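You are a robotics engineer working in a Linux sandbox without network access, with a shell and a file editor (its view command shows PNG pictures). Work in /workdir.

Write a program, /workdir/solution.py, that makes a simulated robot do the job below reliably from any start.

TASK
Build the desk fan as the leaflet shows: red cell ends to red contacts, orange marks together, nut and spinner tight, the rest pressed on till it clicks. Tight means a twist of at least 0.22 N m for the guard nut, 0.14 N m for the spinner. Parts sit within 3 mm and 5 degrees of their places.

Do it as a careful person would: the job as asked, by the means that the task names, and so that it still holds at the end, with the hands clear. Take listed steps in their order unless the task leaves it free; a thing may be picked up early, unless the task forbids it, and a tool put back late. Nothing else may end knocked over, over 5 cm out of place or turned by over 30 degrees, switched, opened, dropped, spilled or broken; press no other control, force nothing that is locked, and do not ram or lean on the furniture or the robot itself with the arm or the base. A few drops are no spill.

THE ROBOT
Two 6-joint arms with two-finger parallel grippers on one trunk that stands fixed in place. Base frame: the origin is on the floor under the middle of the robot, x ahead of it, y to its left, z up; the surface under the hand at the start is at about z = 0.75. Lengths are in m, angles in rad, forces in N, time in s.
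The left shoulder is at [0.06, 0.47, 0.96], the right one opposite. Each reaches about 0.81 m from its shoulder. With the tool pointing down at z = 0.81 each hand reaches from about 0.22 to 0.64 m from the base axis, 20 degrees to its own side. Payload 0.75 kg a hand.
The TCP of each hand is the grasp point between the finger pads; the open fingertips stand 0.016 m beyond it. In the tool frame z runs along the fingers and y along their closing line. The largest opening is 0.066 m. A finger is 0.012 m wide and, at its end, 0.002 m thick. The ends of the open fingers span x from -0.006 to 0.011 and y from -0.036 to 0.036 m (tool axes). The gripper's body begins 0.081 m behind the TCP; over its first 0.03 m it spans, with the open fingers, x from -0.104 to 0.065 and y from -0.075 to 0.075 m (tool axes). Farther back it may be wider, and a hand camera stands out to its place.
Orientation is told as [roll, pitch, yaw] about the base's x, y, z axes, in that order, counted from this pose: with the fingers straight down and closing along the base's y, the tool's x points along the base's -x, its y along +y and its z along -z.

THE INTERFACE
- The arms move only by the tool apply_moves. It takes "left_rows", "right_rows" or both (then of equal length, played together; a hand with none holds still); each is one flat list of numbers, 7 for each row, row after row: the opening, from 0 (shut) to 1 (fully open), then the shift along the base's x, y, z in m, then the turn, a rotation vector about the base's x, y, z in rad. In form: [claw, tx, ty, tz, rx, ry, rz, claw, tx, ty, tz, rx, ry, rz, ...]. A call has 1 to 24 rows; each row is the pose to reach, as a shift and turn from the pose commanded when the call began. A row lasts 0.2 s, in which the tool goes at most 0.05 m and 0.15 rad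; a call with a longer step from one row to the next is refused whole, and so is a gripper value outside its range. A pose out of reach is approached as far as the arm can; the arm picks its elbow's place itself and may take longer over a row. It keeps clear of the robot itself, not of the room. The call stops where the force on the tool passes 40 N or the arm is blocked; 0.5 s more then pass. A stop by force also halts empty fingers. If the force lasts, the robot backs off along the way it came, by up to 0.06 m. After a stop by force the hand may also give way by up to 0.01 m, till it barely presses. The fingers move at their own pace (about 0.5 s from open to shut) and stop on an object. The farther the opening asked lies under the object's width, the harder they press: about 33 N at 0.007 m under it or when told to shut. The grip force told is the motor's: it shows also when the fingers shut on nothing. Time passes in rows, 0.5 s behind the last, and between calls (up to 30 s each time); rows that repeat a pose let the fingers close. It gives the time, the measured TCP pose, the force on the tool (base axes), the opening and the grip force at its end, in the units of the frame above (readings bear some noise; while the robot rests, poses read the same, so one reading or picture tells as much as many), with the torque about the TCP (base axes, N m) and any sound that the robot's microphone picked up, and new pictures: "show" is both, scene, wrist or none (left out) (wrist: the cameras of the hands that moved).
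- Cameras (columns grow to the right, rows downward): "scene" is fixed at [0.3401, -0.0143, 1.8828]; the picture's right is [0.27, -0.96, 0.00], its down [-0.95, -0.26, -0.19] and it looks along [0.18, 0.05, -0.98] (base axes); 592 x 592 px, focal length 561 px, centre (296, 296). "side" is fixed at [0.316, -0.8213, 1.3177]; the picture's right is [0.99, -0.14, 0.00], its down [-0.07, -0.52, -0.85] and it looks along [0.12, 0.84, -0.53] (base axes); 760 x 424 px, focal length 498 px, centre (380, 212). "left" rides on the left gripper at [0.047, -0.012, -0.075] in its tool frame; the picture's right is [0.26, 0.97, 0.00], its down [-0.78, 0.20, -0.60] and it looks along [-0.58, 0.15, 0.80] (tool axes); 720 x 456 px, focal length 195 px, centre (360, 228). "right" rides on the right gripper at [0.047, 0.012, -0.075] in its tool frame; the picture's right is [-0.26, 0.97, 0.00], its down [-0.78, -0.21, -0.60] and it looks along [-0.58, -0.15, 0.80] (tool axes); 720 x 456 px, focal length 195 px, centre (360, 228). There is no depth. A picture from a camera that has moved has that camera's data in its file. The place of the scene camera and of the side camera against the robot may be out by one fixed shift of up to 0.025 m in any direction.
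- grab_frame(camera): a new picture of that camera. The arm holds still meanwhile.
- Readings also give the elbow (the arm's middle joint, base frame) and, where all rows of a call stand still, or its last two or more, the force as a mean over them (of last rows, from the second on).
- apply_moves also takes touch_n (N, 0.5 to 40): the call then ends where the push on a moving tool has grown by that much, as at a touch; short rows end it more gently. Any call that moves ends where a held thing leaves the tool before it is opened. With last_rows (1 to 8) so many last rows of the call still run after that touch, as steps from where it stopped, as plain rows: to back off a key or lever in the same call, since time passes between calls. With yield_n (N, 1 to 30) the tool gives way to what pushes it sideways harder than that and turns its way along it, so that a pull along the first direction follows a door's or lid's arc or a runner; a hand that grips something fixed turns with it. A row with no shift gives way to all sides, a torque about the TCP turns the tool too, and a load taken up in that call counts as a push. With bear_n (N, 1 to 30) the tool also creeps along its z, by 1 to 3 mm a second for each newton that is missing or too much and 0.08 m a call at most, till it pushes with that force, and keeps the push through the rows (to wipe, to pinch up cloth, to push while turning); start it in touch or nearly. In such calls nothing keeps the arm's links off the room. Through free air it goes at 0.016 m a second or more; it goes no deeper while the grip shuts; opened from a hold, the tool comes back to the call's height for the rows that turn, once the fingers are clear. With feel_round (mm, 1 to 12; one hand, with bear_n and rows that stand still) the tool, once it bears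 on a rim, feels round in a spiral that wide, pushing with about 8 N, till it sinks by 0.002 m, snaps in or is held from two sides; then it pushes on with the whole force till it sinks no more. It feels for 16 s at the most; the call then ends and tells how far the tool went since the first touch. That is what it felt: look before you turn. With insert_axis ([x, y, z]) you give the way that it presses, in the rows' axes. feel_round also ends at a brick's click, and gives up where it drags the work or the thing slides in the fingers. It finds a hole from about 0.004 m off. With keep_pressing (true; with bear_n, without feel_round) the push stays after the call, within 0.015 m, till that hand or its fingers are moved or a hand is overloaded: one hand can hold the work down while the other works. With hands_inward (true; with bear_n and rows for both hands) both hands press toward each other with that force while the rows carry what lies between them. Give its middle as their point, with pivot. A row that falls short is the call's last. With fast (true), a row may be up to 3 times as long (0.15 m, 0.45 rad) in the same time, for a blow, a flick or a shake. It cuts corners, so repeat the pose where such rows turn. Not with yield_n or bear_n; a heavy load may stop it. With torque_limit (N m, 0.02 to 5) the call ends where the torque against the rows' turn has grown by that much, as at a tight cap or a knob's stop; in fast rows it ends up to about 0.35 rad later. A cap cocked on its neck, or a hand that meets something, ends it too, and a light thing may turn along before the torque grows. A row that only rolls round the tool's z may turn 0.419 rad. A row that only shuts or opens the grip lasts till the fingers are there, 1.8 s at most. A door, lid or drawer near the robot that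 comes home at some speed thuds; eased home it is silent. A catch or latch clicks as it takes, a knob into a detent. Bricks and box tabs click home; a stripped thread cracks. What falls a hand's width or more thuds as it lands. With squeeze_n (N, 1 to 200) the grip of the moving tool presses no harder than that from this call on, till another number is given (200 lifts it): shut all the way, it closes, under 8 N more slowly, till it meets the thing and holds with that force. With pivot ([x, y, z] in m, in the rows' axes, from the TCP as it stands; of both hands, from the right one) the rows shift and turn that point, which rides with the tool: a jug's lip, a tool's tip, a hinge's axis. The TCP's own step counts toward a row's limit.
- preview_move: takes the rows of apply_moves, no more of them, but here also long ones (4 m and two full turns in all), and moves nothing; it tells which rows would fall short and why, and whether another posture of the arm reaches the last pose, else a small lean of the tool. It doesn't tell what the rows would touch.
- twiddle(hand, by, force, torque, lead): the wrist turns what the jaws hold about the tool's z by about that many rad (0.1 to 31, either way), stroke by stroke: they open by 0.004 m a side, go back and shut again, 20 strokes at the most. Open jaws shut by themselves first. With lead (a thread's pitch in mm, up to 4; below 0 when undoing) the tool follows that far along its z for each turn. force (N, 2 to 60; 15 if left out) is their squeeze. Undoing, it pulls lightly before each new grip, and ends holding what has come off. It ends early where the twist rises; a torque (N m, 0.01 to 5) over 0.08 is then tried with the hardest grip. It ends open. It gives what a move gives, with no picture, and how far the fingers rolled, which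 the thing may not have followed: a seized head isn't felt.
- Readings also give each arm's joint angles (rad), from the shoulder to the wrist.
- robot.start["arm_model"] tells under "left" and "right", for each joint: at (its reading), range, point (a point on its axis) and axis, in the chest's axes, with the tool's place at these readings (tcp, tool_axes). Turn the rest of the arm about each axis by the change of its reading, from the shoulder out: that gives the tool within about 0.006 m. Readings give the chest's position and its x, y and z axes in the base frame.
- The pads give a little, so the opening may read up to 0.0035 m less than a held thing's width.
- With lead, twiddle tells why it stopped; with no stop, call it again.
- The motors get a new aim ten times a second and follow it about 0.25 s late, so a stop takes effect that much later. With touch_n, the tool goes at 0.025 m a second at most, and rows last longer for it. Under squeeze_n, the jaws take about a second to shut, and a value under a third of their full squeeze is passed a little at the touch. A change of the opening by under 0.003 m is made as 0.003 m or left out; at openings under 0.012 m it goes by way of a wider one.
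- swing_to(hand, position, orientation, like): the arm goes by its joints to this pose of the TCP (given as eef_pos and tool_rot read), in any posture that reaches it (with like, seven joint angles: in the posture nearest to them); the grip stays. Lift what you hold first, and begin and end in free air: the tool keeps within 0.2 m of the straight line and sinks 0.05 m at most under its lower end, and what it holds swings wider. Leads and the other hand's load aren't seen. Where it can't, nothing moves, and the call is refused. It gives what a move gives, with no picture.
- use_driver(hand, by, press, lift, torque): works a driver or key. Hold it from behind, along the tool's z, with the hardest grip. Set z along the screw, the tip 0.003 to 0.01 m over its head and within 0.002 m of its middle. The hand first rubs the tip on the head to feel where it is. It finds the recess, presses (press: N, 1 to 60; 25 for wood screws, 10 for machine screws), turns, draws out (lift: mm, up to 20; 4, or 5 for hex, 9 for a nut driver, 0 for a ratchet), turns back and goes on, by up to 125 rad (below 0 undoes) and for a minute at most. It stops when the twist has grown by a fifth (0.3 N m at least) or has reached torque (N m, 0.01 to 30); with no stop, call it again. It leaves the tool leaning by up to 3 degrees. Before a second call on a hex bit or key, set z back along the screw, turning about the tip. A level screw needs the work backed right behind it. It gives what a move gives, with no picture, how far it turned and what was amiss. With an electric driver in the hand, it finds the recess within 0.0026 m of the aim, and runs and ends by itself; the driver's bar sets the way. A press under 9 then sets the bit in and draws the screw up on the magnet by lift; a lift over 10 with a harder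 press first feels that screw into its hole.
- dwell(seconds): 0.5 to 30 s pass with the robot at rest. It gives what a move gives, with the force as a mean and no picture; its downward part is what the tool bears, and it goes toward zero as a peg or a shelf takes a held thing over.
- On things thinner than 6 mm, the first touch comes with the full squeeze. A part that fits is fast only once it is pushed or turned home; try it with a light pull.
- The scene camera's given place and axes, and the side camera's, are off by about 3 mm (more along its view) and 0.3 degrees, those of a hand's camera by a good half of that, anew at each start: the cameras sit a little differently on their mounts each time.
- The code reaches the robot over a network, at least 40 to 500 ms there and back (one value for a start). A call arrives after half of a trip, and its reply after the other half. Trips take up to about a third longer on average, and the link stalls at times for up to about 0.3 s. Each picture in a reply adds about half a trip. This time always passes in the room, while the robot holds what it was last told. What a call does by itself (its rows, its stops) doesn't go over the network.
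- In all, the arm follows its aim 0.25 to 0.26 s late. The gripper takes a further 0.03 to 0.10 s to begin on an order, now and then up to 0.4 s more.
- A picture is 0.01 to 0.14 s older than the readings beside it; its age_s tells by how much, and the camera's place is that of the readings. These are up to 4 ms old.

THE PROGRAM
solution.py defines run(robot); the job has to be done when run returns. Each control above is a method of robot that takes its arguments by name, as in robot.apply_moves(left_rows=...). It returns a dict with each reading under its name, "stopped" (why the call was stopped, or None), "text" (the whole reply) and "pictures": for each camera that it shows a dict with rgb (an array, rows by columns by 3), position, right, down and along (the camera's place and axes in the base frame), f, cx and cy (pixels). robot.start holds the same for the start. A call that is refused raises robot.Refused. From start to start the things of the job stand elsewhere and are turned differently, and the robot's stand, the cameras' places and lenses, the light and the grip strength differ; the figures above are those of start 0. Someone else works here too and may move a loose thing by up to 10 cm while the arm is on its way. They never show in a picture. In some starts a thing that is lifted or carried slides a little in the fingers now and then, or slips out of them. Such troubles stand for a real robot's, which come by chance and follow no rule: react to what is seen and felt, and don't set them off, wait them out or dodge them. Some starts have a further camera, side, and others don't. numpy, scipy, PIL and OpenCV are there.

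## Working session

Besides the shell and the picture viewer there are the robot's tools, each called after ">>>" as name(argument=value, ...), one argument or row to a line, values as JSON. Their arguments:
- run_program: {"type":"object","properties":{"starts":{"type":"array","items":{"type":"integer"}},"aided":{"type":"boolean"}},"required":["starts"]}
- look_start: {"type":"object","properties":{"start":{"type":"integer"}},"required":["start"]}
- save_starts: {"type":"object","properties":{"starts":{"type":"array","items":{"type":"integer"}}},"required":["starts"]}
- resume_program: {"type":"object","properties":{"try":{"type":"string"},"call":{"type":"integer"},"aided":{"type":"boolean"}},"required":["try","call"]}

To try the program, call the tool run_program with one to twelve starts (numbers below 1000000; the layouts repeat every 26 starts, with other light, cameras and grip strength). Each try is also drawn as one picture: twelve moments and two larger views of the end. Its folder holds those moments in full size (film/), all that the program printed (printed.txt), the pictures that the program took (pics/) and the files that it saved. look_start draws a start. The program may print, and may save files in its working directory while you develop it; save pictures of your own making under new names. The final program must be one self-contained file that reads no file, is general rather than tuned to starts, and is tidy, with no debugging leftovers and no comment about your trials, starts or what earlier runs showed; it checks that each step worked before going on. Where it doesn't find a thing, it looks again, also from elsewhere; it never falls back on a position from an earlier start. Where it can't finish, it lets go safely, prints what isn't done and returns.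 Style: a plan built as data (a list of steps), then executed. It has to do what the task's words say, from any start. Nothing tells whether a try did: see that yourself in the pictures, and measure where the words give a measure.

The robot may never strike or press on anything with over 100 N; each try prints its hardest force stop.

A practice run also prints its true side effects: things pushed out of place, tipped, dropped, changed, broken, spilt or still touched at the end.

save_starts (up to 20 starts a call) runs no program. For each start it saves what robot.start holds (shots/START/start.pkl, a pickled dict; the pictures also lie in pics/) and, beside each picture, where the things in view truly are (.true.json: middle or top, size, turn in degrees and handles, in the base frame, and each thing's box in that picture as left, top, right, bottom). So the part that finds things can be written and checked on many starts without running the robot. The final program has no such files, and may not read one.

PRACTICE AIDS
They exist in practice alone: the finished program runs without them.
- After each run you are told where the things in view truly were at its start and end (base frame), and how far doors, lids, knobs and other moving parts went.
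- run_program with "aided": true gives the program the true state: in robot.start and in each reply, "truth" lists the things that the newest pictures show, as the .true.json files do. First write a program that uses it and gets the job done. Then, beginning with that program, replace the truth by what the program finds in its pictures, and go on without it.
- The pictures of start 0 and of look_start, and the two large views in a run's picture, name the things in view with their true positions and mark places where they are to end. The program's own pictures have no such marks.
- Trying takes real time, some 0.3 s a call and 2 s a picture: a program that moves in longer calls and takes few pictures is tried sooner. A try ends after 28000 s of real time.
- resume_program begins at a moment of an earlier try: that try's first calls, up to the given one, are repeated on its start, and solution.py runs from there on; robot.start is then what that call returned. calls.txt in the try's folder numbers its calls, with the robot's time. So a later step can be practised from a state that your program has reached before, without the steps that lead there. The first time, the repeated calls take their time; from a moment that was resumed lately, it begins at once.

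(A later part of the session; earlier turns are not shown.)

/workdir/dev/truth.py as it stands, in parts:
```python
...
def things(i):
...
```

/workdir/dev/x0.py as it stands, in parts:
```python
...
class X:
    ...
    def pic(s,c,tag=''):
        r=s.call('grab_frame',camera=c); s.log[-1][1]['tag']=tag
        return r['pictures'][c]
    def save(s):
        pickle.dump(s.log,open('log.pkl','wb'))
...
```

>>> run_program(
  starts=[8],
  aided=true,
)

```text
start 8: the program ran to its end; ended at 79 s after 85 calls; force stops 0; side effects: none; picture: runs/004_start8/film.png
truly, at the start (base frame, m): desk fan base middle [0.336, -0.195, 0.763], turned 89.0 degrees; deep guard middle [0.557, 0.118, 0.772], turned -92.0 degrees; propeller middle [0.575, -0.431, 0.761], turned -83.0 degrees; battery cell middle [0.324, 0.211, 0.759], turned -44.0 degrees; battery cell middle [0.445, -0.05, 0.759], turned 69.0 degrees; base lid middle [0.658, 0.305, 0.763], turned 11.0 degrees; speed wheel middle [0.406, 0.385, 0.759], turned -45.0 degrees; column middle [0.607, -0.007, 0.793], turned 146.0 degrees; motor pod middle [0.516, -0.084, 0.8], turned 74.0 degrees; guard nut middle [0.439, -0.352, 0.758], turned -52.0 degrees; spinner middle [0.338, -0.456, 0.758], turned -143.0 degrees; domed guard middle [0.523, -0.221, 0.771], turned -93.0 degrees; hub cap middle [0.295, -0.034, 0.759], turned -97.0 degrees; cell rest middle [0.413, 0.09, 0.754], turned -90.0 degrees; cell rest middle [0.413, 0.195, 0.754], turned -90.0 degrees; desk fan leaflet middle [0.773, -0.085, 0.883], turned -84.0 degrees
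truly, at the end (base frame, m): desk fan base middle [0.336, -0.195, 0.763], turned 89.0 degrees; deep guard middle [0.557, 0.118, 0.772], turned -92.0 degrees; propeller middle [0.575, -0.431, 0.761], turned -83.0 degrees; battery cell middle [0.324, 0.211, 0.759], turned -44.0 degrees; battery cell middle [0.445, -0.05, 0.759], turned 69.0 degrees; base lid middle [0.658, 0.305, 0.763], turned 11.0 degrees; speed wheel middle [0.406, 0.385, 0.759], turned -45.0 degrees; column middle [0.607, -0.007, 0.793], turned 146.0 degrees; motor pod middle [0.516, -0.084, 0.8], turned 74.0 degrees; guard nut middle [0.439, -0.352, 0.758], turned -52.0 degrees; spinner middle [0.338, -0.456, 0.758], turned -143.0 degrees; domed guard middle [0.523, -0.221, 0.771], turned -93.0 degrees; hub cap middle [0.295, -0.034, 0.759], turned -97.0 degrees; cell rest middle [0.413, 0.195, 0.754], turned -90.0 degrees
  0.825] err [ 2.7 -1.   3.4] [ 0.4 -0.5 -0.3] None [4.0, 2.2, 4.2] 35.0 0.9
go right [ 0.52  -0.22   0.825] err [ 0.  -0.8 -1.5] [-0.1 -0.2  0.1] None [-1.1, -0.7, 3.2] 36.0 0.8
go right [ 0.49 -0.11  0.89] err [-0.1  2.2  2.2] [0.2 0.1 0.1] None [15.2, 13.3, -1.8] 38.5 1.6
go right [ 0.49 -0.11  0.89] err [ 1.1 -0.1  0.5] [ 0.3 -0.1  0.1] None [11.7, 8.9, -2.3] 39.2 0.7
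go right [ 0.465 -0.125  0.83 ] err [ 1.2 -3.1  5.1] [-0.  -0.2 -0.5] None [10.1, 8.2, -5.4] 40.8 1.2
go right [ 0.465 -0.125  0.83 ] err [0.2 0.1 6.3] [ 0.3 -0.6  0.1] None [3.7, 2.8, -0.2] 41.6 0.7
go right [ 0.3  -0.45  1.05] err [ 5.7  3.9 13.3] [ 0.5 -0.9  0.2] None [0.5, -0.7, -6.6] 45.3 2.4
go left [0.32 0.21 0.89] err [-1.3  1.4 10.5] [-0.4  1.3  0.2] None [8.4, -8.1, -2.0] 48.0 1.4
go left [0.32  0.21  0.795] err [ 2.  -1.5  7.9] [-1.4 -0.7  0. ] None [1.0, -2.0, 3.6] 49.3 1.1
go left [0.32  0.21  0.795] err [-0.7  2.3 -2.5] [ 0.3 -0.1  0.1] None [-3.1, 4.0, 2.9] 50.1 0.7
go left [0.41 0.39 0.89] err [-1.7 -3.   1.9] [ 0.1  0.3 -0.3] None [2.4, -0.5, -7.4] 52.7 1.4
go left [0.41  0.39  0.795] err [ 3.9 -2.3 10.9] [-0.4 -1.1 -0.1] None [1.7, -1.0, 4.1] 54.0 1.1
go left [0.41  0.39  0.795] err [-0.1 -0.6 -1.3] [-0.1 -0.3  0.2] None [0.3, 0.4, 3.7] 54.9 1.3
go left [0.66 0.3  0.89] err [3.5 1.8 0.7] [-0.2 -0.5  0.2] None [-17.2, 5.0, -0.5] 58.1 1.7
go left [0.66 0.3  0.81] err [ 0.6 -0.7  6.7] [-0.2 -0.6 -0.1] None [-0.4, -0.2, 3.9] 59.2 1.0
go left [0.66 0.3  0.81] err [-0.2 -0.1 -1.4] [ 0.1 -0.3 -0.1] None [-7.8, 2.7, 3.2] 59.9 1.2
go left [0.56 0.12 0.89] err [-0.5  1.3  0.7] [-0.1 -0.1 -0.3] None [3.9, -2.6, -7.4] 62.6 1.2
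go left [0.56 0.12 0.83] err [ 4.1  1.3 24.1] [-1.1 -1.4  0.6] None [1.1, 0.3, 3.9] 63.7 1.0
go left [0.56 0.12 0.83] err [-0.9  1.1 -1.9] [-0.1 -0.4  0.3] None [-6.4, 4.5, 1.9] 64.7 0.8
go left [ 0.29 -0.03  0.89] err [-0.4 -0.5 20.4] [-1.7 -0.5 -0.4] None [-7.9, 16.0, -1.9] 67.7 1.6
go left [ 0.29  -0.03   0.795] err [ 4.6 -1.6  3.7] [-0.2 -0.3  0.3] None [1.0, -0.7, 4.1] 69.0 1.0
go left [ 0.29  -0.03   0.795] err [ 0.5  0.9 -3.4] [ 0.2 -0.1 -0. ] None [3.0, -5.2, 1.6] 69.8 0.7
go left [0.585 0.015 0.905] err [-0.6  3.1 11.8] [-0.4 -0.5  0.1] None [-12.1, 11.0, 1.5] 73.0 1.6
go left [0.585 0.015 0.865] err [ 2.4 -2.6  5.2] [-0.8 -0.8  0. ] None [1.4, -0.2, 4.2] 74.0 0.9
go left [0.585 0.015 0.865] err [-0.9 -1.4  1. ] [-0.  -0.  -0.3] None [-4.2, 3.4, 2.4] 74.8 0.6
go left [0.3  0.45 1.05] err [ 2.5  1.3 18.1] [-0.1 -1.2  0.2] None [5.4, 0.4, 0.3] 79.0 2.2
```

```bash
cd /workdir; ls runs/004_start8 runs/004_start8/*/ | head -120 | tr '\n' ' '; cut -c1-900 runs/004_start8/printed.txt | head -60; head -5 runs/004_start8/calls.txt | cut -c1-300
cat > dev/v.py <<'E'
import pickle,numpy as np,cv2,glob,sys
from PIL import Image
def rd(n): return sorted(glob.glob(f'/workdir/runs/{int(n):03d}_*'))[0]
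def load(n): return pickle.load(open(rd(n)+'/log.pkl','rb'))
def pics(n):
    out=[]
    for i,(name,k,r) in enumerate(load(n)):
        if name=='start': continue
        for c,p in (r.get('pictures') or {}).items(): out.append((i,k.get('tag',''),c,p,r))
    return out
def mosaic(ims,cols,path='/tmp/a.png',labels=None):
    h=max(i.shape[0] for i in ims); w=max(i.shape[1] for i in ims)
    rows=(len(ims)+cols-1)//cols
    M=np.zeros((h*rows,w*cols,3),np.uint8)
    for j,im in enumerate(ims):
        if im.ndim==2: im=np.dstack([im]*3)
        im=np.ascontiguousarray(im.astype(np.uint8))
        if labels: cv2.putText(im,str(labels[j]),(3,14),0,0.5,(255,255,0),1)
        M[h*(j//cols):h*(j//cols)+im.shape[0],w*(j%cols):w*(j%cols)+im.shape[1]]=im
    Image.fromarray(M).save(path)
def up(im,s): return cv2.resize(np.ascontiguousarray(im),None,fx=s,fy=s,interpolation=cv2.INTER_CUBIC)
E
cd dev; python3 -c "
from v import *
P=pics(4)
print([(j,p[0],p[1]) for j,p in enumerate(P)])
mosaic([p[3]['rgb'][::-1,::-1] for p in P[:4]],2)
"
```

```text
runs/004_start8: calls.txt film film.png log.pkl pics printed.txt solution.py  runs/004_start8/film/: 00_0s.png 01_6s.png 02_20s.png 03_26s.png 04_31s.png 05_43s.png 06_48s.png 07_59s.png 08_65s.png 09_70s.png 10_79s.png 11_79s.png  runs/004_start8/pics/: 000_left.json 000_left.png 000_right.json 000_right.png 000_scene.json 000_scene.png 000_side.json 000_side.png 003_right.json 003_right.png 008_right.json 008_right.png 011_right.json 011_right.png 016_right.json 016_right.png 020_right.json 020_right.png 023_right.json 023_right.png 026_right.json 026_right.png 030_right.json 030_right.png 033_right.json 033_right.png 037_right.json 037_right.png 040_right.json 040_right.png 043_right.json 043_right.png 048_right.json 048_right.png 051_right.json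 051_right.png 058_left.json 058_left.png 061_left.json 061_left.png 064_left.json 064_left.png 068_left.json 068_left.png 071_left.json 071_left.png 075_left.json 075_left.png 078_left.json 078_left.png 082_left.json 082_left.png 085_left.json 085_left.png 089_left.json 089_left.png 095_left.json 095_left.png 098_scene.json 098_scene.png /workdir/runs/004_start8 2 ['Refused', 'start']
[{'name': 'desk fan base', 'centre': [0.336, -0.195, 0.763], 'size': [0.14, 0.143, 0.026], 'yaw': 89.0, 'tilt': 0, 'foot_top_z': [0.75, 0.776]}, {'name': 'deep guard', 'centre': [0.557, 0.118, 0.772], 'size': [0.15, 0.15, 0.044], 'yaw': -92.0, 'tilt': 0, 'foot_top_z': [0.75, 0.794]}, {'name': 'propeller', 'centre': [0.575, -0.431, 0.761], 'size': [0.13, 0.127, 0.023], 'yaw': -83.0, 'tilt': 0, 'foot_top_z': [0.75, 0.773]}, {'name': 'battery cell', 'centre': [0.324, 0.211, 0.759], 'size': [0.065, 0.018, 0.018], 'yaw': -44.0, 'tilt': 0, 'foot_top_z': [0.75, 0.768]}, {'name': 'battery cell', 'centre': [0.445, -0.05, 0.759], 'size': [0.065, 0.018, 0.018], 'yaw': 69.0, 'tilt': 0, 'foot_top_z': [0.75, 0.768]}, {'name': 'base lid', 'centre': [0.658, 0.305, 0.763], 'size': [0.14, 0.143, 0.026], 'yaw': 11.0, 'tilt': 0, 'foot_top_z': [0.75, 0.776]}, {'name': 'speed wheel', 'centre': [0.406, 0.385, 
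go right [ 0.34 -0.2   0.9 ] err [ 0.6 -0.9  3.7] [ 0.6  0.4 -0.5] None [2.3, 1.5, 5.8] 1.8 1.7
go right [ 0.34 -0.2   0.9 ] err [-0.6  0.6  0.2] [ 0.3 -0.1  0.2] None [1.6, 1.3, 5.0] 2.6 0.7
time_s: 2.6
left_eef_pos: [0.3972, 0.127, 0.9596]
left_tool_rot: [0.012, 0.009, -0.005]
left_force: [6.0, -5.4, 2.8]
left_ft_torque: [0.12, 0.26, 0.0]
left_gripper_width: 0.066
left_finger_force: 0.2
left_joint angles: [0.794, 0.461, 0.0, 1.251, -0.002, 1.442, 0.789]
left_elbow: [0.191, 0.3371, 1.202]
right_eef_pos: [0.3394, -0.1994, 0.9002]
right_tool_rot: [0.003, -0.005, 0.771]
right_force: [1.6, 1.3, 5.0]
right_ft_torque: [-0.12, 0.3, -0.06]
right_gripper_width: 0.066
right_finger_force: 0.1
right_joint angles: [0.766, 0.216, 0.0, 1.84, 0.005, 1.08, -0.007]
right_elbow: [0.1481, -0.3851, 1.2401]
right joints allow a turn about the tool's z of: [2.967, -2.967]
chest position: [0.0002, -0.0001, 0.9599]
chest axes: [[1.0, 0.0, 0.0], [0.0, 1.0, 0.0], [0.0, 0.0, 1.0]] dict_keys(['stopped', 'text', 'time_s', 'left_eef_pos', 'left_tool_rot', 'left_force', 'left_ft_torque', 'left_gripper_width', 'left_finger_force', 'left_joint angles', 'left_elbow', 'right_eef_pos', 'right_tool_rot', 'right_force', 'right_ft_torque', 'right_gripper_width', 'right_finger_force', 'right_joint angles', 'right_elbow', "right joints allow a turn about the tool's z of", 'chest position', 'chest axes', 'truth', 'pictures'])
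taken dict_keys(['stopped', 'text', 'taken', 'truth', 'pictures']) 1.1826176643371582
go right [ 0.34 -0.2   0.81] err [-1.1  0.7  0.3] [ 0.3 -0.1  0.3] None [0.9, 2.7, 4.0] 3.9 1.3
go right [ 0.34 -0.2   0.81] err [-1.8 -1.7 -2.4] [-0.5  0.1  0.3] None [-4.0, -3.3, 1.7] 4.7 0.7
go right [ 0.34 -0.2   0.81] err [-2.1 -2.  -2.3] [-0.6  0.2 -0.1] None [-5.8, -5.8, -0.6] 5.5 0.7
go right [ 0.34 -0.2   0.81] err [0.8 0.2 1.3] [ 0.   1.5 -0.5] None [-8.8, -7.2, 0.7] 8.6 2.5
go right [ 0.34 -0.2   0.81] err [2.8 1.1 0.2] [ 0.   0.3 -0. ] None [3.8, 4.2, 0.7] 9.4 0.7
go right [ 0.34 -0.2   0.81] err [-1.5 -1.9 -1.1] [-1.6  0.3  0.3] None [-2.7, -3.0, 0.0] 12.4 2.4
go right [ 0.34 -0.2   0.81] err [-2.  -1.2 -1. ] [-1.7  0.4  0.1] None [-2.9, -3.1, 0.0] 15.4 3.4
go right [ 0.34 -0.2   0.81] err [ 0.4  1.9 -0.7] [-0.5 -0.1  0.1] None [1.6, 0.7, 0.0] 16.3 1.1
go right [ 0.44 -0.35  0.88] err [-0.4  4.4  7.6] [ 1.5  1.6 -0.2] None [-11.2, -2.9, -0.7] 19.6 2.2
go right [ 0.44  -0.35   0.795] err [ 5.3 -0.4  7.2] [ 0.4 -0.3  0.3] None [2.8, 0.2, 4.4] 20.9 1.1
go right [ 0.44  -0.35   0.795] err [ 0.  -0.5 -1.6] [-0.2 -0.3 -0.1] None [-0.6, 0.0, 3.1] 21.8 1.0
go right [ 0.34 -0.46  0.88] err [ 6.7  3.1 10.2] [ 0.1 -1.5  0.2] None [9.3, 0.3, -4.1] 24.4 1.6
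go right [ 0.34  -0.46   0.795] err [-0.6 -0.3  5.7] [ 0.  -0.7 -0.3] None [1.6, -0.3, 4.6] 25.7 1.2
go right [ 0.34  -0.46   0.795] err [-3.5 -0.5 -2.3] [-0.   0.3 -0.2] None [-2.5, -0.2, 2.2] 26.5 1.5
go right [ 0.57 -0.43  0.88] err [ 1.2 -0.9  1.3] [ 0.1 -0.4 -0. ] None [-15.3, -0.4, -1.4] 29.3 1.7
go right [ 0.57  -0.43   0.805] err [5.4 0.2 5.5] [ 0.2 -0.5 -0. ] None [2.6, 0.5, 3.4] 30.4 0.8
go right [ 0.57  -0.43   0.805] err [-0.7  0.7 -3.7] [-0.2  0.1 -0. ] None [2.8, 0.4, 2.3] 31.2 0.7
go right [ 0.52 -0.22  0.88] err [ 1.2 -0.9 14.1] [ 0.8 -1.1  0.2] None [-15.4, -7.8, -1.9] 34.0 1.4
go right [ 0.52  -0.22   0.825] err [ 2.7 -1.   3.4] [ 0.4 -0.5 -0.3] None [4.0, 2.2, 4.2] 35.0 0.9
go right [ 0.52  -0.22   0.825] err [ 0.  -0.8 -1.5] [-0.1 -0.2  0.1] None [-1.1, -0.7, 3.2] 36.0 0.8
go right [ 0.49 -0.11  0.89] err [-0.1  2.2  2.2] [0.2 0.1 0.1] None [15.2, 13.3, -1.8] 38.5 1.6
go right [ 0.49 -0.11  0.89] err [ 1.1 -0.1  0.5] [ 0.3 -0.1  0.1] None [11.7, 8.9, -2.3] 39.2 0.7
go right [ 0.465 -0.125  0.83 ] err [ 1.2 -3.1  5.1] [-0.  -0.2 -0.5] None [10.1, 8.2, -5.4] 40.8 1.2
go right [ 0.465 -0.125  0.83 ] err [0.2 0.1 6.3] [ 0.3 -0.6  0.1] None [3.7, 2.8, -0.2] 41.6 0.7
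go right [ 0.3  -0.45  1.05] err [ 5.7  3.9 13.3] [ 0.5 -0.9  0.2] None [0.5, -0.7, -6.6] 45.3 2.4
go left [0.32 0.21 0.89] err [-1.3  1.4 10.5] [-0.4  1.3  0.2] None [8.4, -8.1, -2.0] 48.0 1.4
go left [0.32  0.21  0.795] err [ 2.  -1.5  7.9] [-1.4 -0.7  0. ] None [1.0, -2.0, 3.6] 49.3 1.1
go left [0.32  0.21  0.795] err [-0.7  2.3 -2.5] [ 0.3 -0.1  0.1] None [-3.1, 4.0, 2.9] 50.1 0.7
go left [0.41 0.39 0.89] err [-1.7 -3.   1.9] [ 0.1  0.3 -0.3] None [2.4, -0.5, -7.4] 52.7 1.4
go left [0.41  0.39  0.795] err [ 3.9 -2.3 10.9] [-0.4 -1.1 -0.1] None [1.7, -1.0, 4.1] 54.0 1.1
go left [0.41  0.39  0.795] err [-0.1 -0.6 -1.3] [-0.1 -0.3  0.2] None [0.3, 0.4, 3.7] 54.9 1.3
go left [0.66 0.3  0.89] err [3.5 1.8 0.7] [-0.2 -0.5  0.2] None [-17.2, 5.0, -0.5] 58.1 1.7
go left [0.66 0.3  0.81] err [ 0.6 -0.7  6.7] [-0.2 -0.6 -0.1] None [-0.4, -0.2, 3.9] 59.2 1.0
go left [0.66 0.3  0.81] err [-0.2 -0.1 -1.4] [ 0.1 -0.3 -0.1] None [-7.8, 2.7, 3.2] 59.9 1.2
go left [0.56 0.12 0.89] err [-0.5  1.3  0.7] [-0.1 -0.1 -0.3] None [3.9, -2.6, -7.4] 62.6 1.2
1 1.8 s apply_moves
2 2.6 s apply_moves
3 2.6 s grab_frame
4 3.9 s apply_moves
5 4.7 s apply_moves
[(0, 3, 'base_hi'), (1, 7, 'base_lo'), (2, 10, 'base_lo'), (3, 14, 'base_lo'), (4, 17, 'nut'), (5, 20, 'nut'), (6, 23, 'spinner'), (7, 26, 'spinner'), (8, 29, 'prop'), (9, 32, 'prop'), (10, 35, 'dome'), (11, 38, 'dome'), (12, 42, 'pod'), (13, 45, 'pod'), (14, 50, 'cell'), (15, 53, 'cell'), (16, 56, 'wheel'), (17, 59, 'wheel'), (18, 62, 'lid'), (19, 65, 'lid'), (20, 68, 'deep'), (21, 71, 'deep'), (22, 74, 'cap'), (23, 77, 'cap'), (24, 82, 'column'), (25, 85, '')]
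```

View /tmp/a.png

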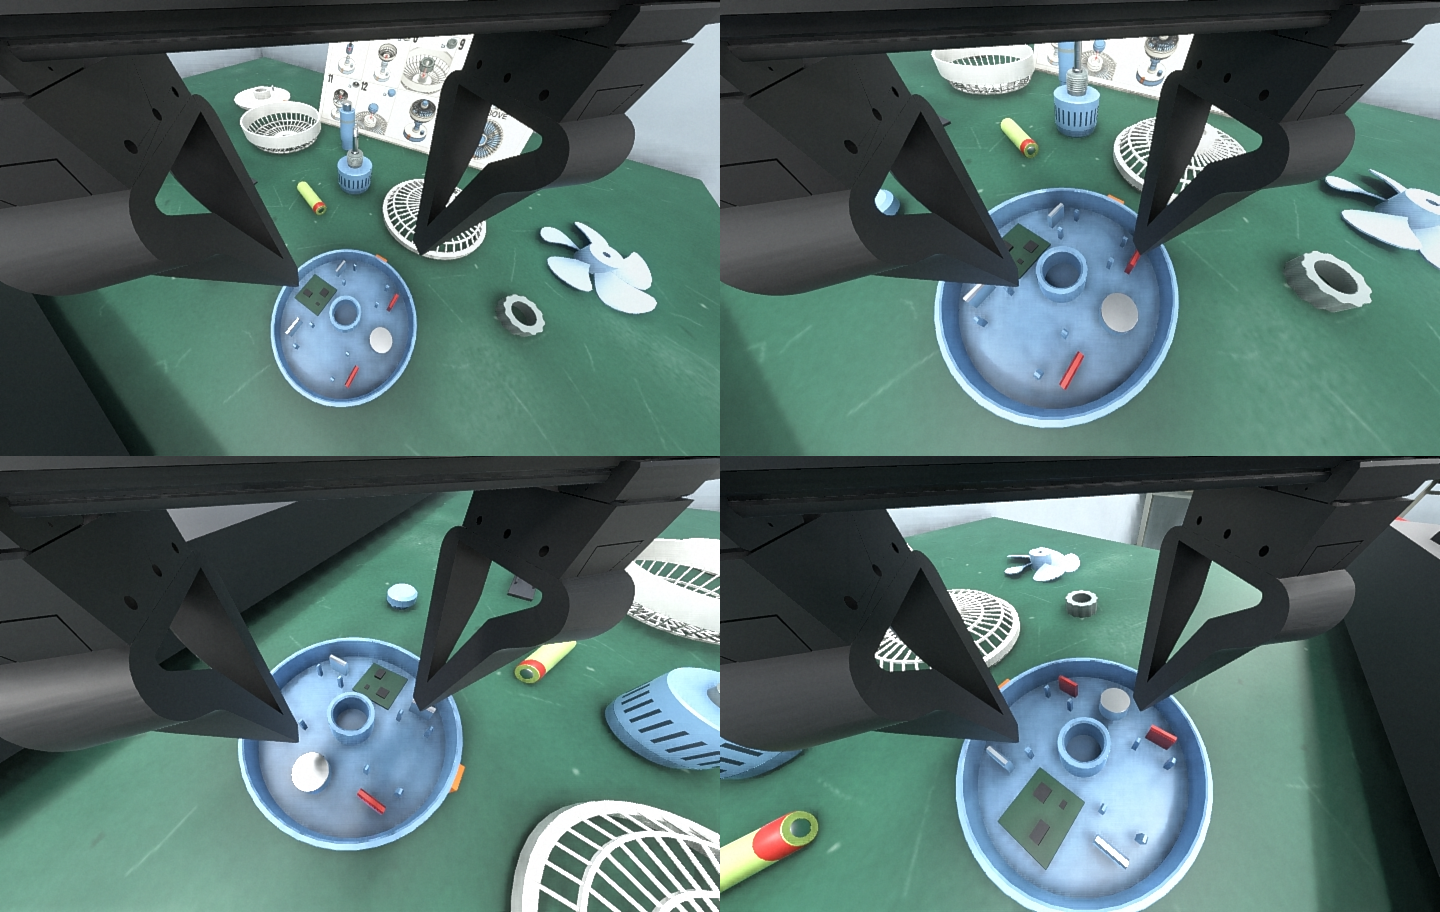

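```bash
cd /workdir/dev; python3 -c "
from v import *
P=pics(4)
ims=[];lb=[]
for j in [5,7,9,11,12,13,15,17,19,21,23,24]:
    im=P[j][3]['rgb'][::-1,::-1]
    if j in (9,11,19,21): ims.append(up(im[150:450,200:520],1.5))
    else: ims.append(up(im[190:390,253:467],2.25))
    lb.append(P[j][1])
mosaic(ims,4,labels=lb)
"
```

```text
(no output)
```

View /tmp/a.png

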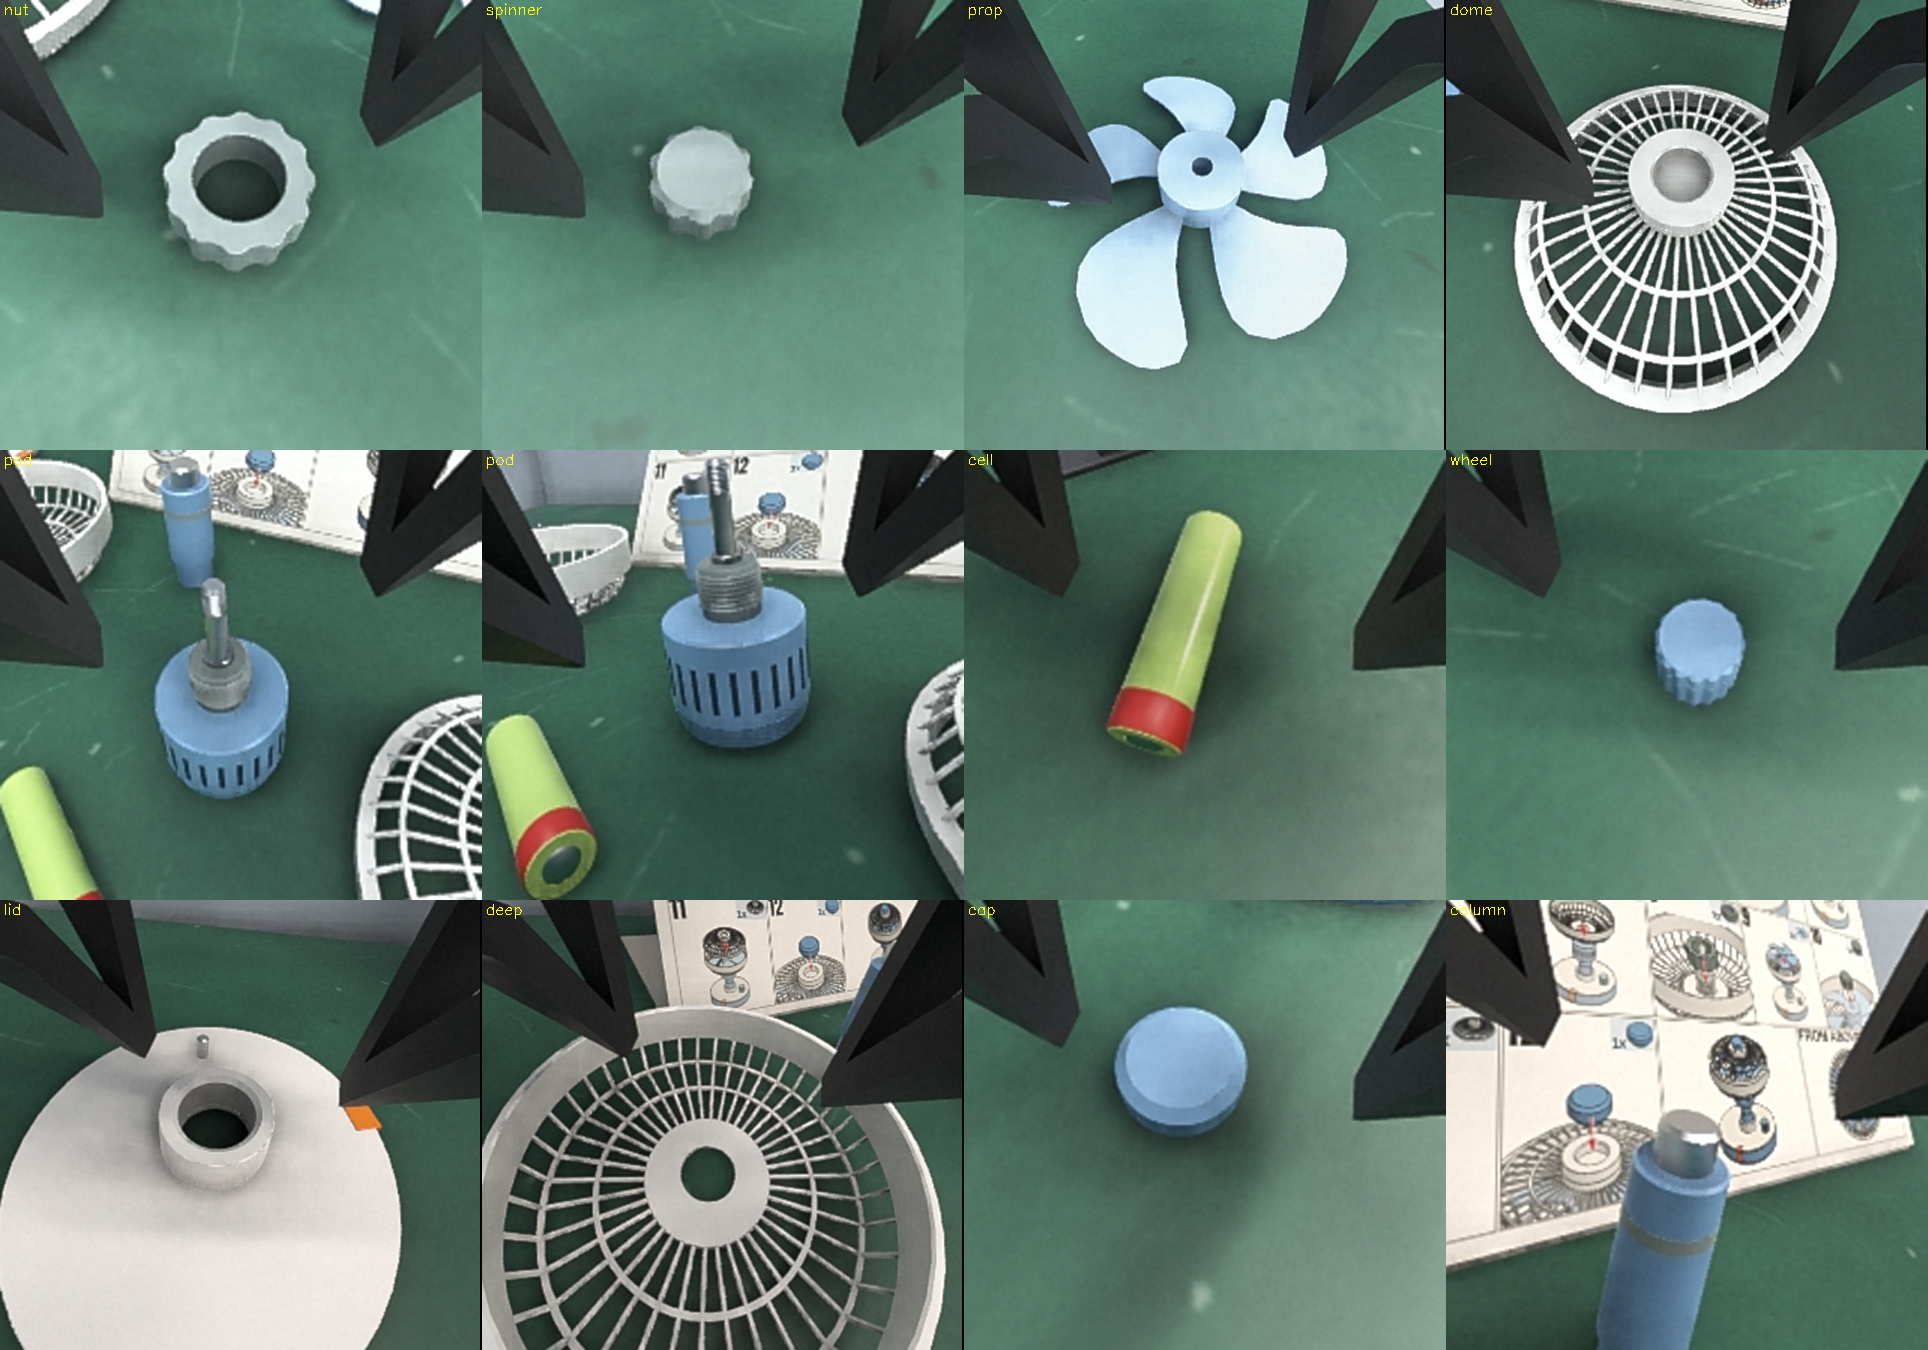

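```bash
cd /workdir/dev; cat > g0.py <<'E'
import numpy as np, cv2
from scipy.spatial.transform import Rotation as Rot
MM=1e-3
def rv(v): return cv2.Rodrigues(np.asarray(v,float))[0]
def logr(R): return Rot.from_matrix(R).as_rotvec()
def Rz(a): return rv([0,0,a])
def frame(p=(0,0,0),R=None):
    T=np.eye(4); T[:3,3]=p
    if R is not None: T[:3,:3]=R
    return T
def inv(T): return frame(-T[:3,:3].T@T[:3,3],T[:3,:3].T)
def apply(T,P): return np.asarray(P)@T[:3,:3].T+T[:3,3]
def nudge(T,d): return frame(T[:3,3]+d[:3],rv(d[3:])@T[:3,:3])
class View:
    def __init__(s,p):
        s.rgb=p['rgb']; R=np.array([p['right'],p['down'],p['along']]).T
        u,_,vt=np.linalg.svd(R); s.T0=frame(p['position'],u@vt); s.T=s.T0.copy()
        s.f=p['f']; s.c=np.array([p['cx'],p['cy']])-0.5
        s.img=cv2.GaussianBlur(s.rgb.astype(np.float32),(0,0),0.6)
    def project(s,P):
        X=(P-s.T[:3,3])@s.T[:3,:3]
        return X[...,:2]/np.maximum(X[...,2:],1e-4)*s.f+s.c
    def lines(s,P,D):
        X=(P-s.T[:3,3])@s.T[:3,:3]; z=np.maximum(X[:,2:],1e-4)
        m=np.cross(X,D@s.T[:3,:3]); m/=np.linalg.norm(m[:,:2],axis=1,keepdims=True)+1e-12
        return X[:,:2]/z*s.f+s.c, m[:,:2], (m*s.f/z)@s.T[:3,:3].T
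    def inside(s,u,m=3):
        h,w=s.rgb.shape[:2]; return (u[...,0]>m)&(u[...,0]<w-1-m)&(u[...,1]>m)&(u[...,1]<h-1-m)
    def sample(s,img,u):
        u=u.astype(np.float32)
        return cv2.remap(img,u[...,0],u[...,1],cv2.INTER_LINEAR,borderMode=cv2.BORDER_REPLICATE)
    def profile(s,u,n,t):
        tang=n[:,::-1]*[1,-1]
        q=u[:,None]+n[:,None]*t[None,:,None]
        return sum(s.sample(s.img,q+k*tang[:,None]) for k in (-1,0,1))/3
    def edges(s,u,n,reach,step=0.5):
        t=np.arange(-reach-1,reach+1.01,step)
        c=s.profile(u,n,t); g=np.linalg.norm(c[:,2:]-c[:,:-2],axis=2); t=t[1:-1]
        pk=(g[:,1:-1]>=g[:,2:])&(g[:,1:-1]>g[:,:-2])
        sat=g[:,1:-1]/(g[:,1:-1]+15)
        sc=pk*sat*np.exp(-0.5*(t[1:-1]/(0.7*reach))**2)
        k=sc.argmax(1)+1; i=np.arange(len(u))
        a,b,c=g[i,k-1],g[i,k],g[i,k+1]
        d=t[k]+step*np.clip(0.5*(a-c)/(a-2*b+c-1e-6),-.5,.5)
        return d,(sc.max(1)>0)*b**2/(b**2+8**2)
    def ray(s,u):
        u=np.asarray(u,float); d=np.concatenate([(u-s.c)/s.f,np.ones(u.shape[:-1]+(1,))],-1)
        return d@s.T[:3,:3].T
    def on_plane(s,u,z):
        d=s.ray(u); return s.T[:3,3]+d*((z-s.T[2,3])/d[...,2:])
class Shape:
    """profile: closed polyline (r,z) mm; rings: circles; walls: profile segments with outlines"""
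    def __init__(s,profile,rings=None,walls=None,lines=(),open_=()):
        s.prof=np.array(profile,float)*MM
        seg=np.hstack([s.prof[:-1],s.prof[1:]])
        s.seg=np.array([q for i,q in enumerate(seg) if i not in open_])
        s.rings=np.array(rings,float)*MM if rings is not None else np.unique(s.prof[s.prof[:,0]>0],axis=0)
        s.walls=[q for q in s.seg if q[3]-q[1]>2*MM and abs(q[0]-q[2])<1e-6] if walls is None else [np.array([r,a,r,b])*MM for r,a,b in walls]
    def blocks(s,P,eye):
        d=eye-P; L=np.linalg.norm(d,axis=1,keepdims=True); d=d/L
        r0,z0,r1,z1=s.seg.T; z1=np.where(abs(z1-z0)<1e-6,z0+1e-6,z1)
        k=(r1-r0)/(z1-z0); e=r0+k*(P[:,2:]-z0); f=k*d[:,2:]
        a=(d[:,:2]**2).sum(1,keepdims=True)-f*f; b=(P[:,:2]*d[:,:2]).sum(1,keepdims=True)-e*f; c=(P[:,:2]**2).sum(1,keepdims=True)-e*e
        disc=b*b-a*c; root=np.sqrt(np.maximum(disc,0)); hit=np.zeros(len(P),bool)
        for sg in (-1,1):
            t=(-b+sg*root)/(a+1e-18); h=(P[:,2:]+t*d[:,2:]-z0)/(z1-z0)
            hit|=((disc>0)&(t>0.3*MM)&(t<L)&(h>=0)&(h<=1)).any(1)
        return hit
    def points(s,eye,gap):
        P=[];D=[];I=[]
        for i,(r,z) in enumerate(s.rings):
            a=np.linspace(0,2*np.pi,int(np.clip(2*np.pi*r/gap,12,160)),endpoint=False)
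            P.append(np.c_[r*np.cos(a),r*np.sin(a),z+0*a]); D.append(np.c_[-np.sin(a),np.cos(a),0*a]); I+=[i]*len(a)
        rho=np.hypot(*eye[:2]); az=np.arctan2(eye[1],eye[0])
        for j,(r,z0,_,z1) in enumerate(s.walls):
            if rho<r*1.1: continue
            n=int(max(1,(z1-z0)/gap*rho/np.linalg.norm(eye-[0,0,z0])))
            z=z0+(z1-z0)*(np.arange(n)+.5)/n
            for sg in (-1,1):
                a=az+sg*np.arccos(r/rho)
                P.append(np.c_[r*np.cos(a)+0*z,r*np.sin(a)+0*z,z]); D.append(np.tile([0,0,sg],(n,1))); I+=[100+j]*n
        P=np.vstack(P);D=np.vstack(D);I=np.array(I)
        ok=~s.blocks(P,eye)
        return P[ok],D[ok],I[ok]
def world_points(v,sh,T,px=3):
    eye=apply(inv(T),v.T[:3,3])
    P,D,I=sh.points(eye,px*np.linalg.norm(eye)/v.f*0.8)
    return apply(T,P),D@T[:3,:3].T,I
def dark(v):
    if not hasattr(v,'mask'):
        im=cv2.GaussianBlur(v.img,(0,0),1.2)
        m=((im.max(2)<95)&(im[...,1]-im[...,0]<0.17*im[...,1]+3)).astype(np.uint8)
        m=cv2.morphologyEx(m,cv2.MORPH_OPEN,np.ones((5,5),np.uint8))
        n,l,st,_=cv2.connectedComponentsWithStats(m); m=np.isin(l,[i for i in range(1,n) if st[i,4]>4000]).astype(np.uint8)
        v.mask=cv2.dilate(m,np.ones((9,9),np.uint8))>0
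    return v.mask
def usable(v,u):
    ok=v.inside(u); q=np.round(u[ok]).astype(int); ok[ok]=~dark(v)[q[:,1],q[:,0]]; return ok
def draw(v,items,s=2,box=None,px=3):
    im=cv2.resize(v.rgb,None,fx=s,fy=s,interpolation=cv2.INTER_CUBIC)
    for sh,T in items:
        P,D,I=world_points(v,sh,T,px); u=v.project(P); u=u[usable(v,u)]
        for q in (u+.5)*s-.5: cv2.circle(im,tuple(np.round(q*8).astype(int)),6,(255,0,255),-1,cv2.LINE_AA,3)
    if box is not None: im=im[max(0,box[1]*s):box[3]*s,max(0,box[0]*s):box[2]*s]
    return im[::-1,::-1]
def field(v,sig):
    gx=cv2.Sobel(v.img,cv2.CV_32F,1,0)/8; gy=cv2.Sobel(v.img,cv2.CV_32F,0,1)/8
    xx,yy,xy=(gx*gx).sum(2),(gy*gy).sum(2),(gx*gy).sum(2)
    return cv2.GaussianBlur(np.dstack([xx-yy,2*xy])/(xx+yy+100)[...,None],(0,0),sig)
SHAPES={
'desk fan base':Shape([(0,0),(70,0),(70,26),(67,26),(67,4),(14,4),(14,20),(11,20),(11,4),(0,4)],rings=[(70,26),(67,26),(70,0)]),
'base lid':Shape([(14,0),(66,0),(66,6),(70,6),(70,9),(19,9),(19,26),(14,26),(14,0)],rings=[(70,9),(70,6),(14,26)]),
'deep guard':Shape([(75,24),(75,44),(73,44),(73,24),(75,24)],rings=[(75,44),(11,2)]),
'domed guard':Shape([(75,0),(75,8),(73,8),(73,0),(75,0)],rings=[(75,8),(75,0)]),
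'guard nut':Shape([(12,0),(19.3,0),(19.3,16),(12,16),(12,0)]),
'spinner':Shape([(0,0),(13.3,0),(13.3,16),(0,16)]),
'speed wheel':Shape([(0,0),(10.7,0),(10.7,18),(0,18)]),
'hub cap':Shape([(0,8),(17,8),(17,16),(15,18),(0,18)]),
'motor pod':Shape([(0,0),(23,0),(27,8),(27,50),(10,50),(10,68),(3,68),(3,101),(0,101)],rings=[(23,0),(27,50)]),
'column':Shape([(0,0),(11,0),(11,16),(14,16),(14,74),(8,74),(8,86),(0,86)],rings=[(14,74),(8,86)]),
'battery cell':Shape([(0,-32.5),(9,-32.5),(9,32.5),(0,32.5)]),
}
def truth_items(tl,S=SHAPES):
    out=[]
    for a in tl:
        if a['name'] not in S: continue
        R=Rz(np.radians(a['yaw'])); p=np.array([*a['centre'][:2],a['foot_top_z'][0]])
        if a['name']=='battery cell': R=R@rv([0,np.pi/2,0]); p[2]=a['centre'][2]
        if a['name'] in('desk fan base','base lid'): p=p+R@[0,0.0015,0]
        out.append((a['name'],frame(p,R)))
    return out
def fit_cam(v,items,coarse=True):
    def pts():
        L=[world_points(v,sh,T) for sh,T in items]
        return np.vstack([l[0] for l in L]),np.vstack([l[1] for l in L])
    if coarse:
        P,D=pts(); u,n,g=v.lines(P,D); ok=v.inside(u,-10); P,u,n=P[ok],u[ok],n[ok]
        w=np.c_[n[:,0]**2-n[:,1]**2,2*n[:,0]*n[:,1]]
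        rng=np.random.default_rng(0); tcp=apply(v.T0,[0,0,0.085])
        X=rng.normal(size=(3000,6))*np.r_[[.006]*3,[.045]*3]
        for sig,sc in [(4,.4),(3,.25),(2,.15),(1.5,.08),(1,.04),(1,0)]:
            F=field(v,sig)*~dark(v)[...,None]
            Rm=Rot.from_rotvec(X[:,3:]).as_matrix()
            c=tcp+X[:,:3]+Rm@(v.T0[:3,3]-tcp); Rc=Rm@v.T0[:3,:3]
            Y=(P[None]-c[:,None])@Rc; U=Y[...,:2]/Y[...,2:]*v.f+v.c
            s=(v.sample(F,U)*w).sum((1,2)); o=np.argsort(-s)
            best=frame(c[o[0]],Rc[o[0]])
            X=np.repeat(X[o[:50]],30,0); X[1:]+=rng.normal(size=(len(X)-1,6))*np.r_[[.008]*3,[.04]*3]*sc
        v.T=best
    for reach in [4,3,3,2,2,1.5,1.5]:
        P,D=pts(); u,n,g=v.lines(P,D); ok=usable(v,u); P,u,n,g=P[ok],u[ok],n[ok],g[ok]
        d,w=v.edges(u,n,reach); w=w/(1+(d/(0.4*reach))**2)
        J=-np.c_[g,np.cross(P-v.T[:3,3],g)]
        H=(J.T*w)@J+np.diag([1e4]*3+[1e2]*3)
        v.T=nudge(v.T,np.linalg.solve(H,(J.T*w)@d))
    return w.mean(),len(w),np.sqrt(np.diag(np.linalg.inv(H)))
E
cat > t1.py <<'E'
from v import *; from g0 import *; from truth import things
P=pics(4); L=load(4)
items=[(SHAPES[n],T) for n,T in truth_items(things(8))]
ims=[]
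np.set_printoptions(precision=1,suppress=True,linewidth=200)
for j,(i,tag,c,p,r) in enumerate(P[:-1]):
    v=View(p); q=fit_cam(v,items); rr=L[i-1][2]
    tcp=np.array(rr[c+'_eef_pos']); E=v.T@inv(v.T0)
    print(j,tag,c,(apply(E,tcp)-tcp)*1e3,np.degrees(logr(E[:3,:3])),round(q[0],2),q[1],rr[c+'_joint angles'])
    ims.append(draw(v,items,1))
mosaic([ims[k] for k in (0,4,8,14,18,20)],2)
E
time python3 t1.py
```

```text
0 base_hi right [ 1.2 -4.2  3.8] [-2.2 -0.8  3.6] 0.62 827 [0.766, 0.216, 0.0, 1.84, 0.005, 1.08, -0.007]
1 base_lo right [-0.3 -3.3  3.8] [-2.1 -0.5  4.3] 0.56 706 [0.77, 0.396, 0.0, 1.934, -0.005, 0.822, 0.009]
2 base_lo right [ 4.9 -3.6  3.8] [-1.8  0.   4.2] 0.56 539 [0.763, 0.4, 0.0, 1.913, 0.003, 0.833, -1.578]
3 base_lo right [-0.7  0.3  3.3] [-2.5 -0.2  4.2] 0.64 468 [0.773, 0.4, 0.0, 1.92, -0.009, 0.827, 1.578]
4 nut right [ 1.7 -2.1  2.4] [-2.8  1.6  3.8] 0.57 391 [0.3, 0.281, 0.0, 1.792, 0.037, 1.089, -0.021]
5 nut right [-0.1 -0.   2.8] [-4.1  2.   4.4] 0.5 353 [0.307, 0.45, 0.0, 1.901, -0.007, 0.787, 0.005]
6 spinner right [-2.2  2.2  9.8] [-4.2  0.3  4.1] 0.54 169 [0.047, -0.073, 0.0, 2.262, 0.0, 0.929, 0.007]
7 spinner right [0.5 1.  9.3] [-2.3  5.7  1.1] 0.43 79 [0.035, 0.187, 0.0, 2.377, 0.002, 0.583, 0.0]
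8 prop right [-4.4 -1.6  1.3] [-3.4  0.8  2.8] 0.88 97 [0.075, 0.627, 0.0, 1.239, 0.002, 1.269, -0.005]
9 prop right [ 5.1 14.4 -6.5] [-4.5 -3.8  4.6] 0.81 45 [0.08, 0.74, 0.0, 1.318, -0.003, 1.087, 0.003]
10 dome right [ 0.3 -6.9 -2.8] [-1.1  0.3  3.3] 0.75 239 [0.494, 0.646, 0.0, 1.161, 0.003, 1.314, -0.01]
11 dome right [ 0.3 -4.3 -1.5] [-1.3  0.6  3.7] 0.69 180 [0.497, 0.742, 0.0, 1.23, -0.003, 1.168, 0.0]
12 pod right [-2.7 -3.6 -1.9] [-2.1 -1.   3.3] 0.6 445 [0.695, 0.592, 0.0, 1.3, 0.003, 0.944, -0.005]
13 pod right [-5.1 -1.6 -5.4] [-0.4 -0.2  4.2] 0.44 528 [0.707, 0.473, 0.0, 1.883, -0.026, 0.072, 0.023]
14 cell left [-0.5 -3.9  2.4] [-2.5  0.4  1.2] 0.56 455 [0.775, 0.159, 0.0, 1.923, 0.023, 1.07, -0.019]
15 cell left [-1.2 -3.2  0.6] [-2.3 -0.   1.6] 0.53 535 [0.785, 0.38, 0.0, 2.035, -0.009, 0.73, 0.007]
16 wheel left [ 0.7 -0.9 -0.2] [-2.  -0.7  1.2] 0.66 242 [0.234, 0.148, 0.0, 1.972, 0.0, 1.028, 0.002]
17 wheel left [ 0.5 -0.1  1. ] [-1.6 -0.7  1.7] 0.66 242 [0.227, 0.36, 0.0, 2.066, -0.002, 0.71, 0.005]
18 lid left [2.8 1.8 1. ] [-2.4  0.2  0.3] 0.86 191 [0.271, 0.866, 0.0, 0.799, 0.003, 1.168, -0.003]
19 lid left [3.  1.7 3. ] [-2.1  0.1  0.5] 0.73 182 [0.278, 0.939, 0.0, 0.935, -0.003, 0.963, 0.0]
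20 deep left [ 2.4 -3.3  6.2] [-2.1  1.4  0.7] 0.48 530 [0.609, 0.784, 0.0, 0.953, 0.002, 1.105, -0.009]
21 deep left [ 0.8 -2.6  4.8] [-2.2  0.4  1.3] 0.54 400 [0.611, 0.846, 0.0, 1.047, -0.003, 0.941, 0.005]
22 cap left [-1.4 -4.2  3.3] [-2.3  1.5  0.4] 0.6 596 [1.138, 0.742, 0.0, 0.934, 0.005, 1.438, -0.009]
23 cap left [-1.7 -5.3  2.2] [-2.4  0.9  1. ] 0.55 686 [1.138, 0.894, 0.0, 1.054, -0.002, 1.196, -0.002]
24 column left [ 3.6 -0.8  5.2] [-0.5  0.5  1.1] 0.42 311 [0.716, 0.88, 0.0, 1.031, 0.009, 0.433, -0.01]
real	0m10.500s
user	0m10.245s
sys	0m0.855s
```

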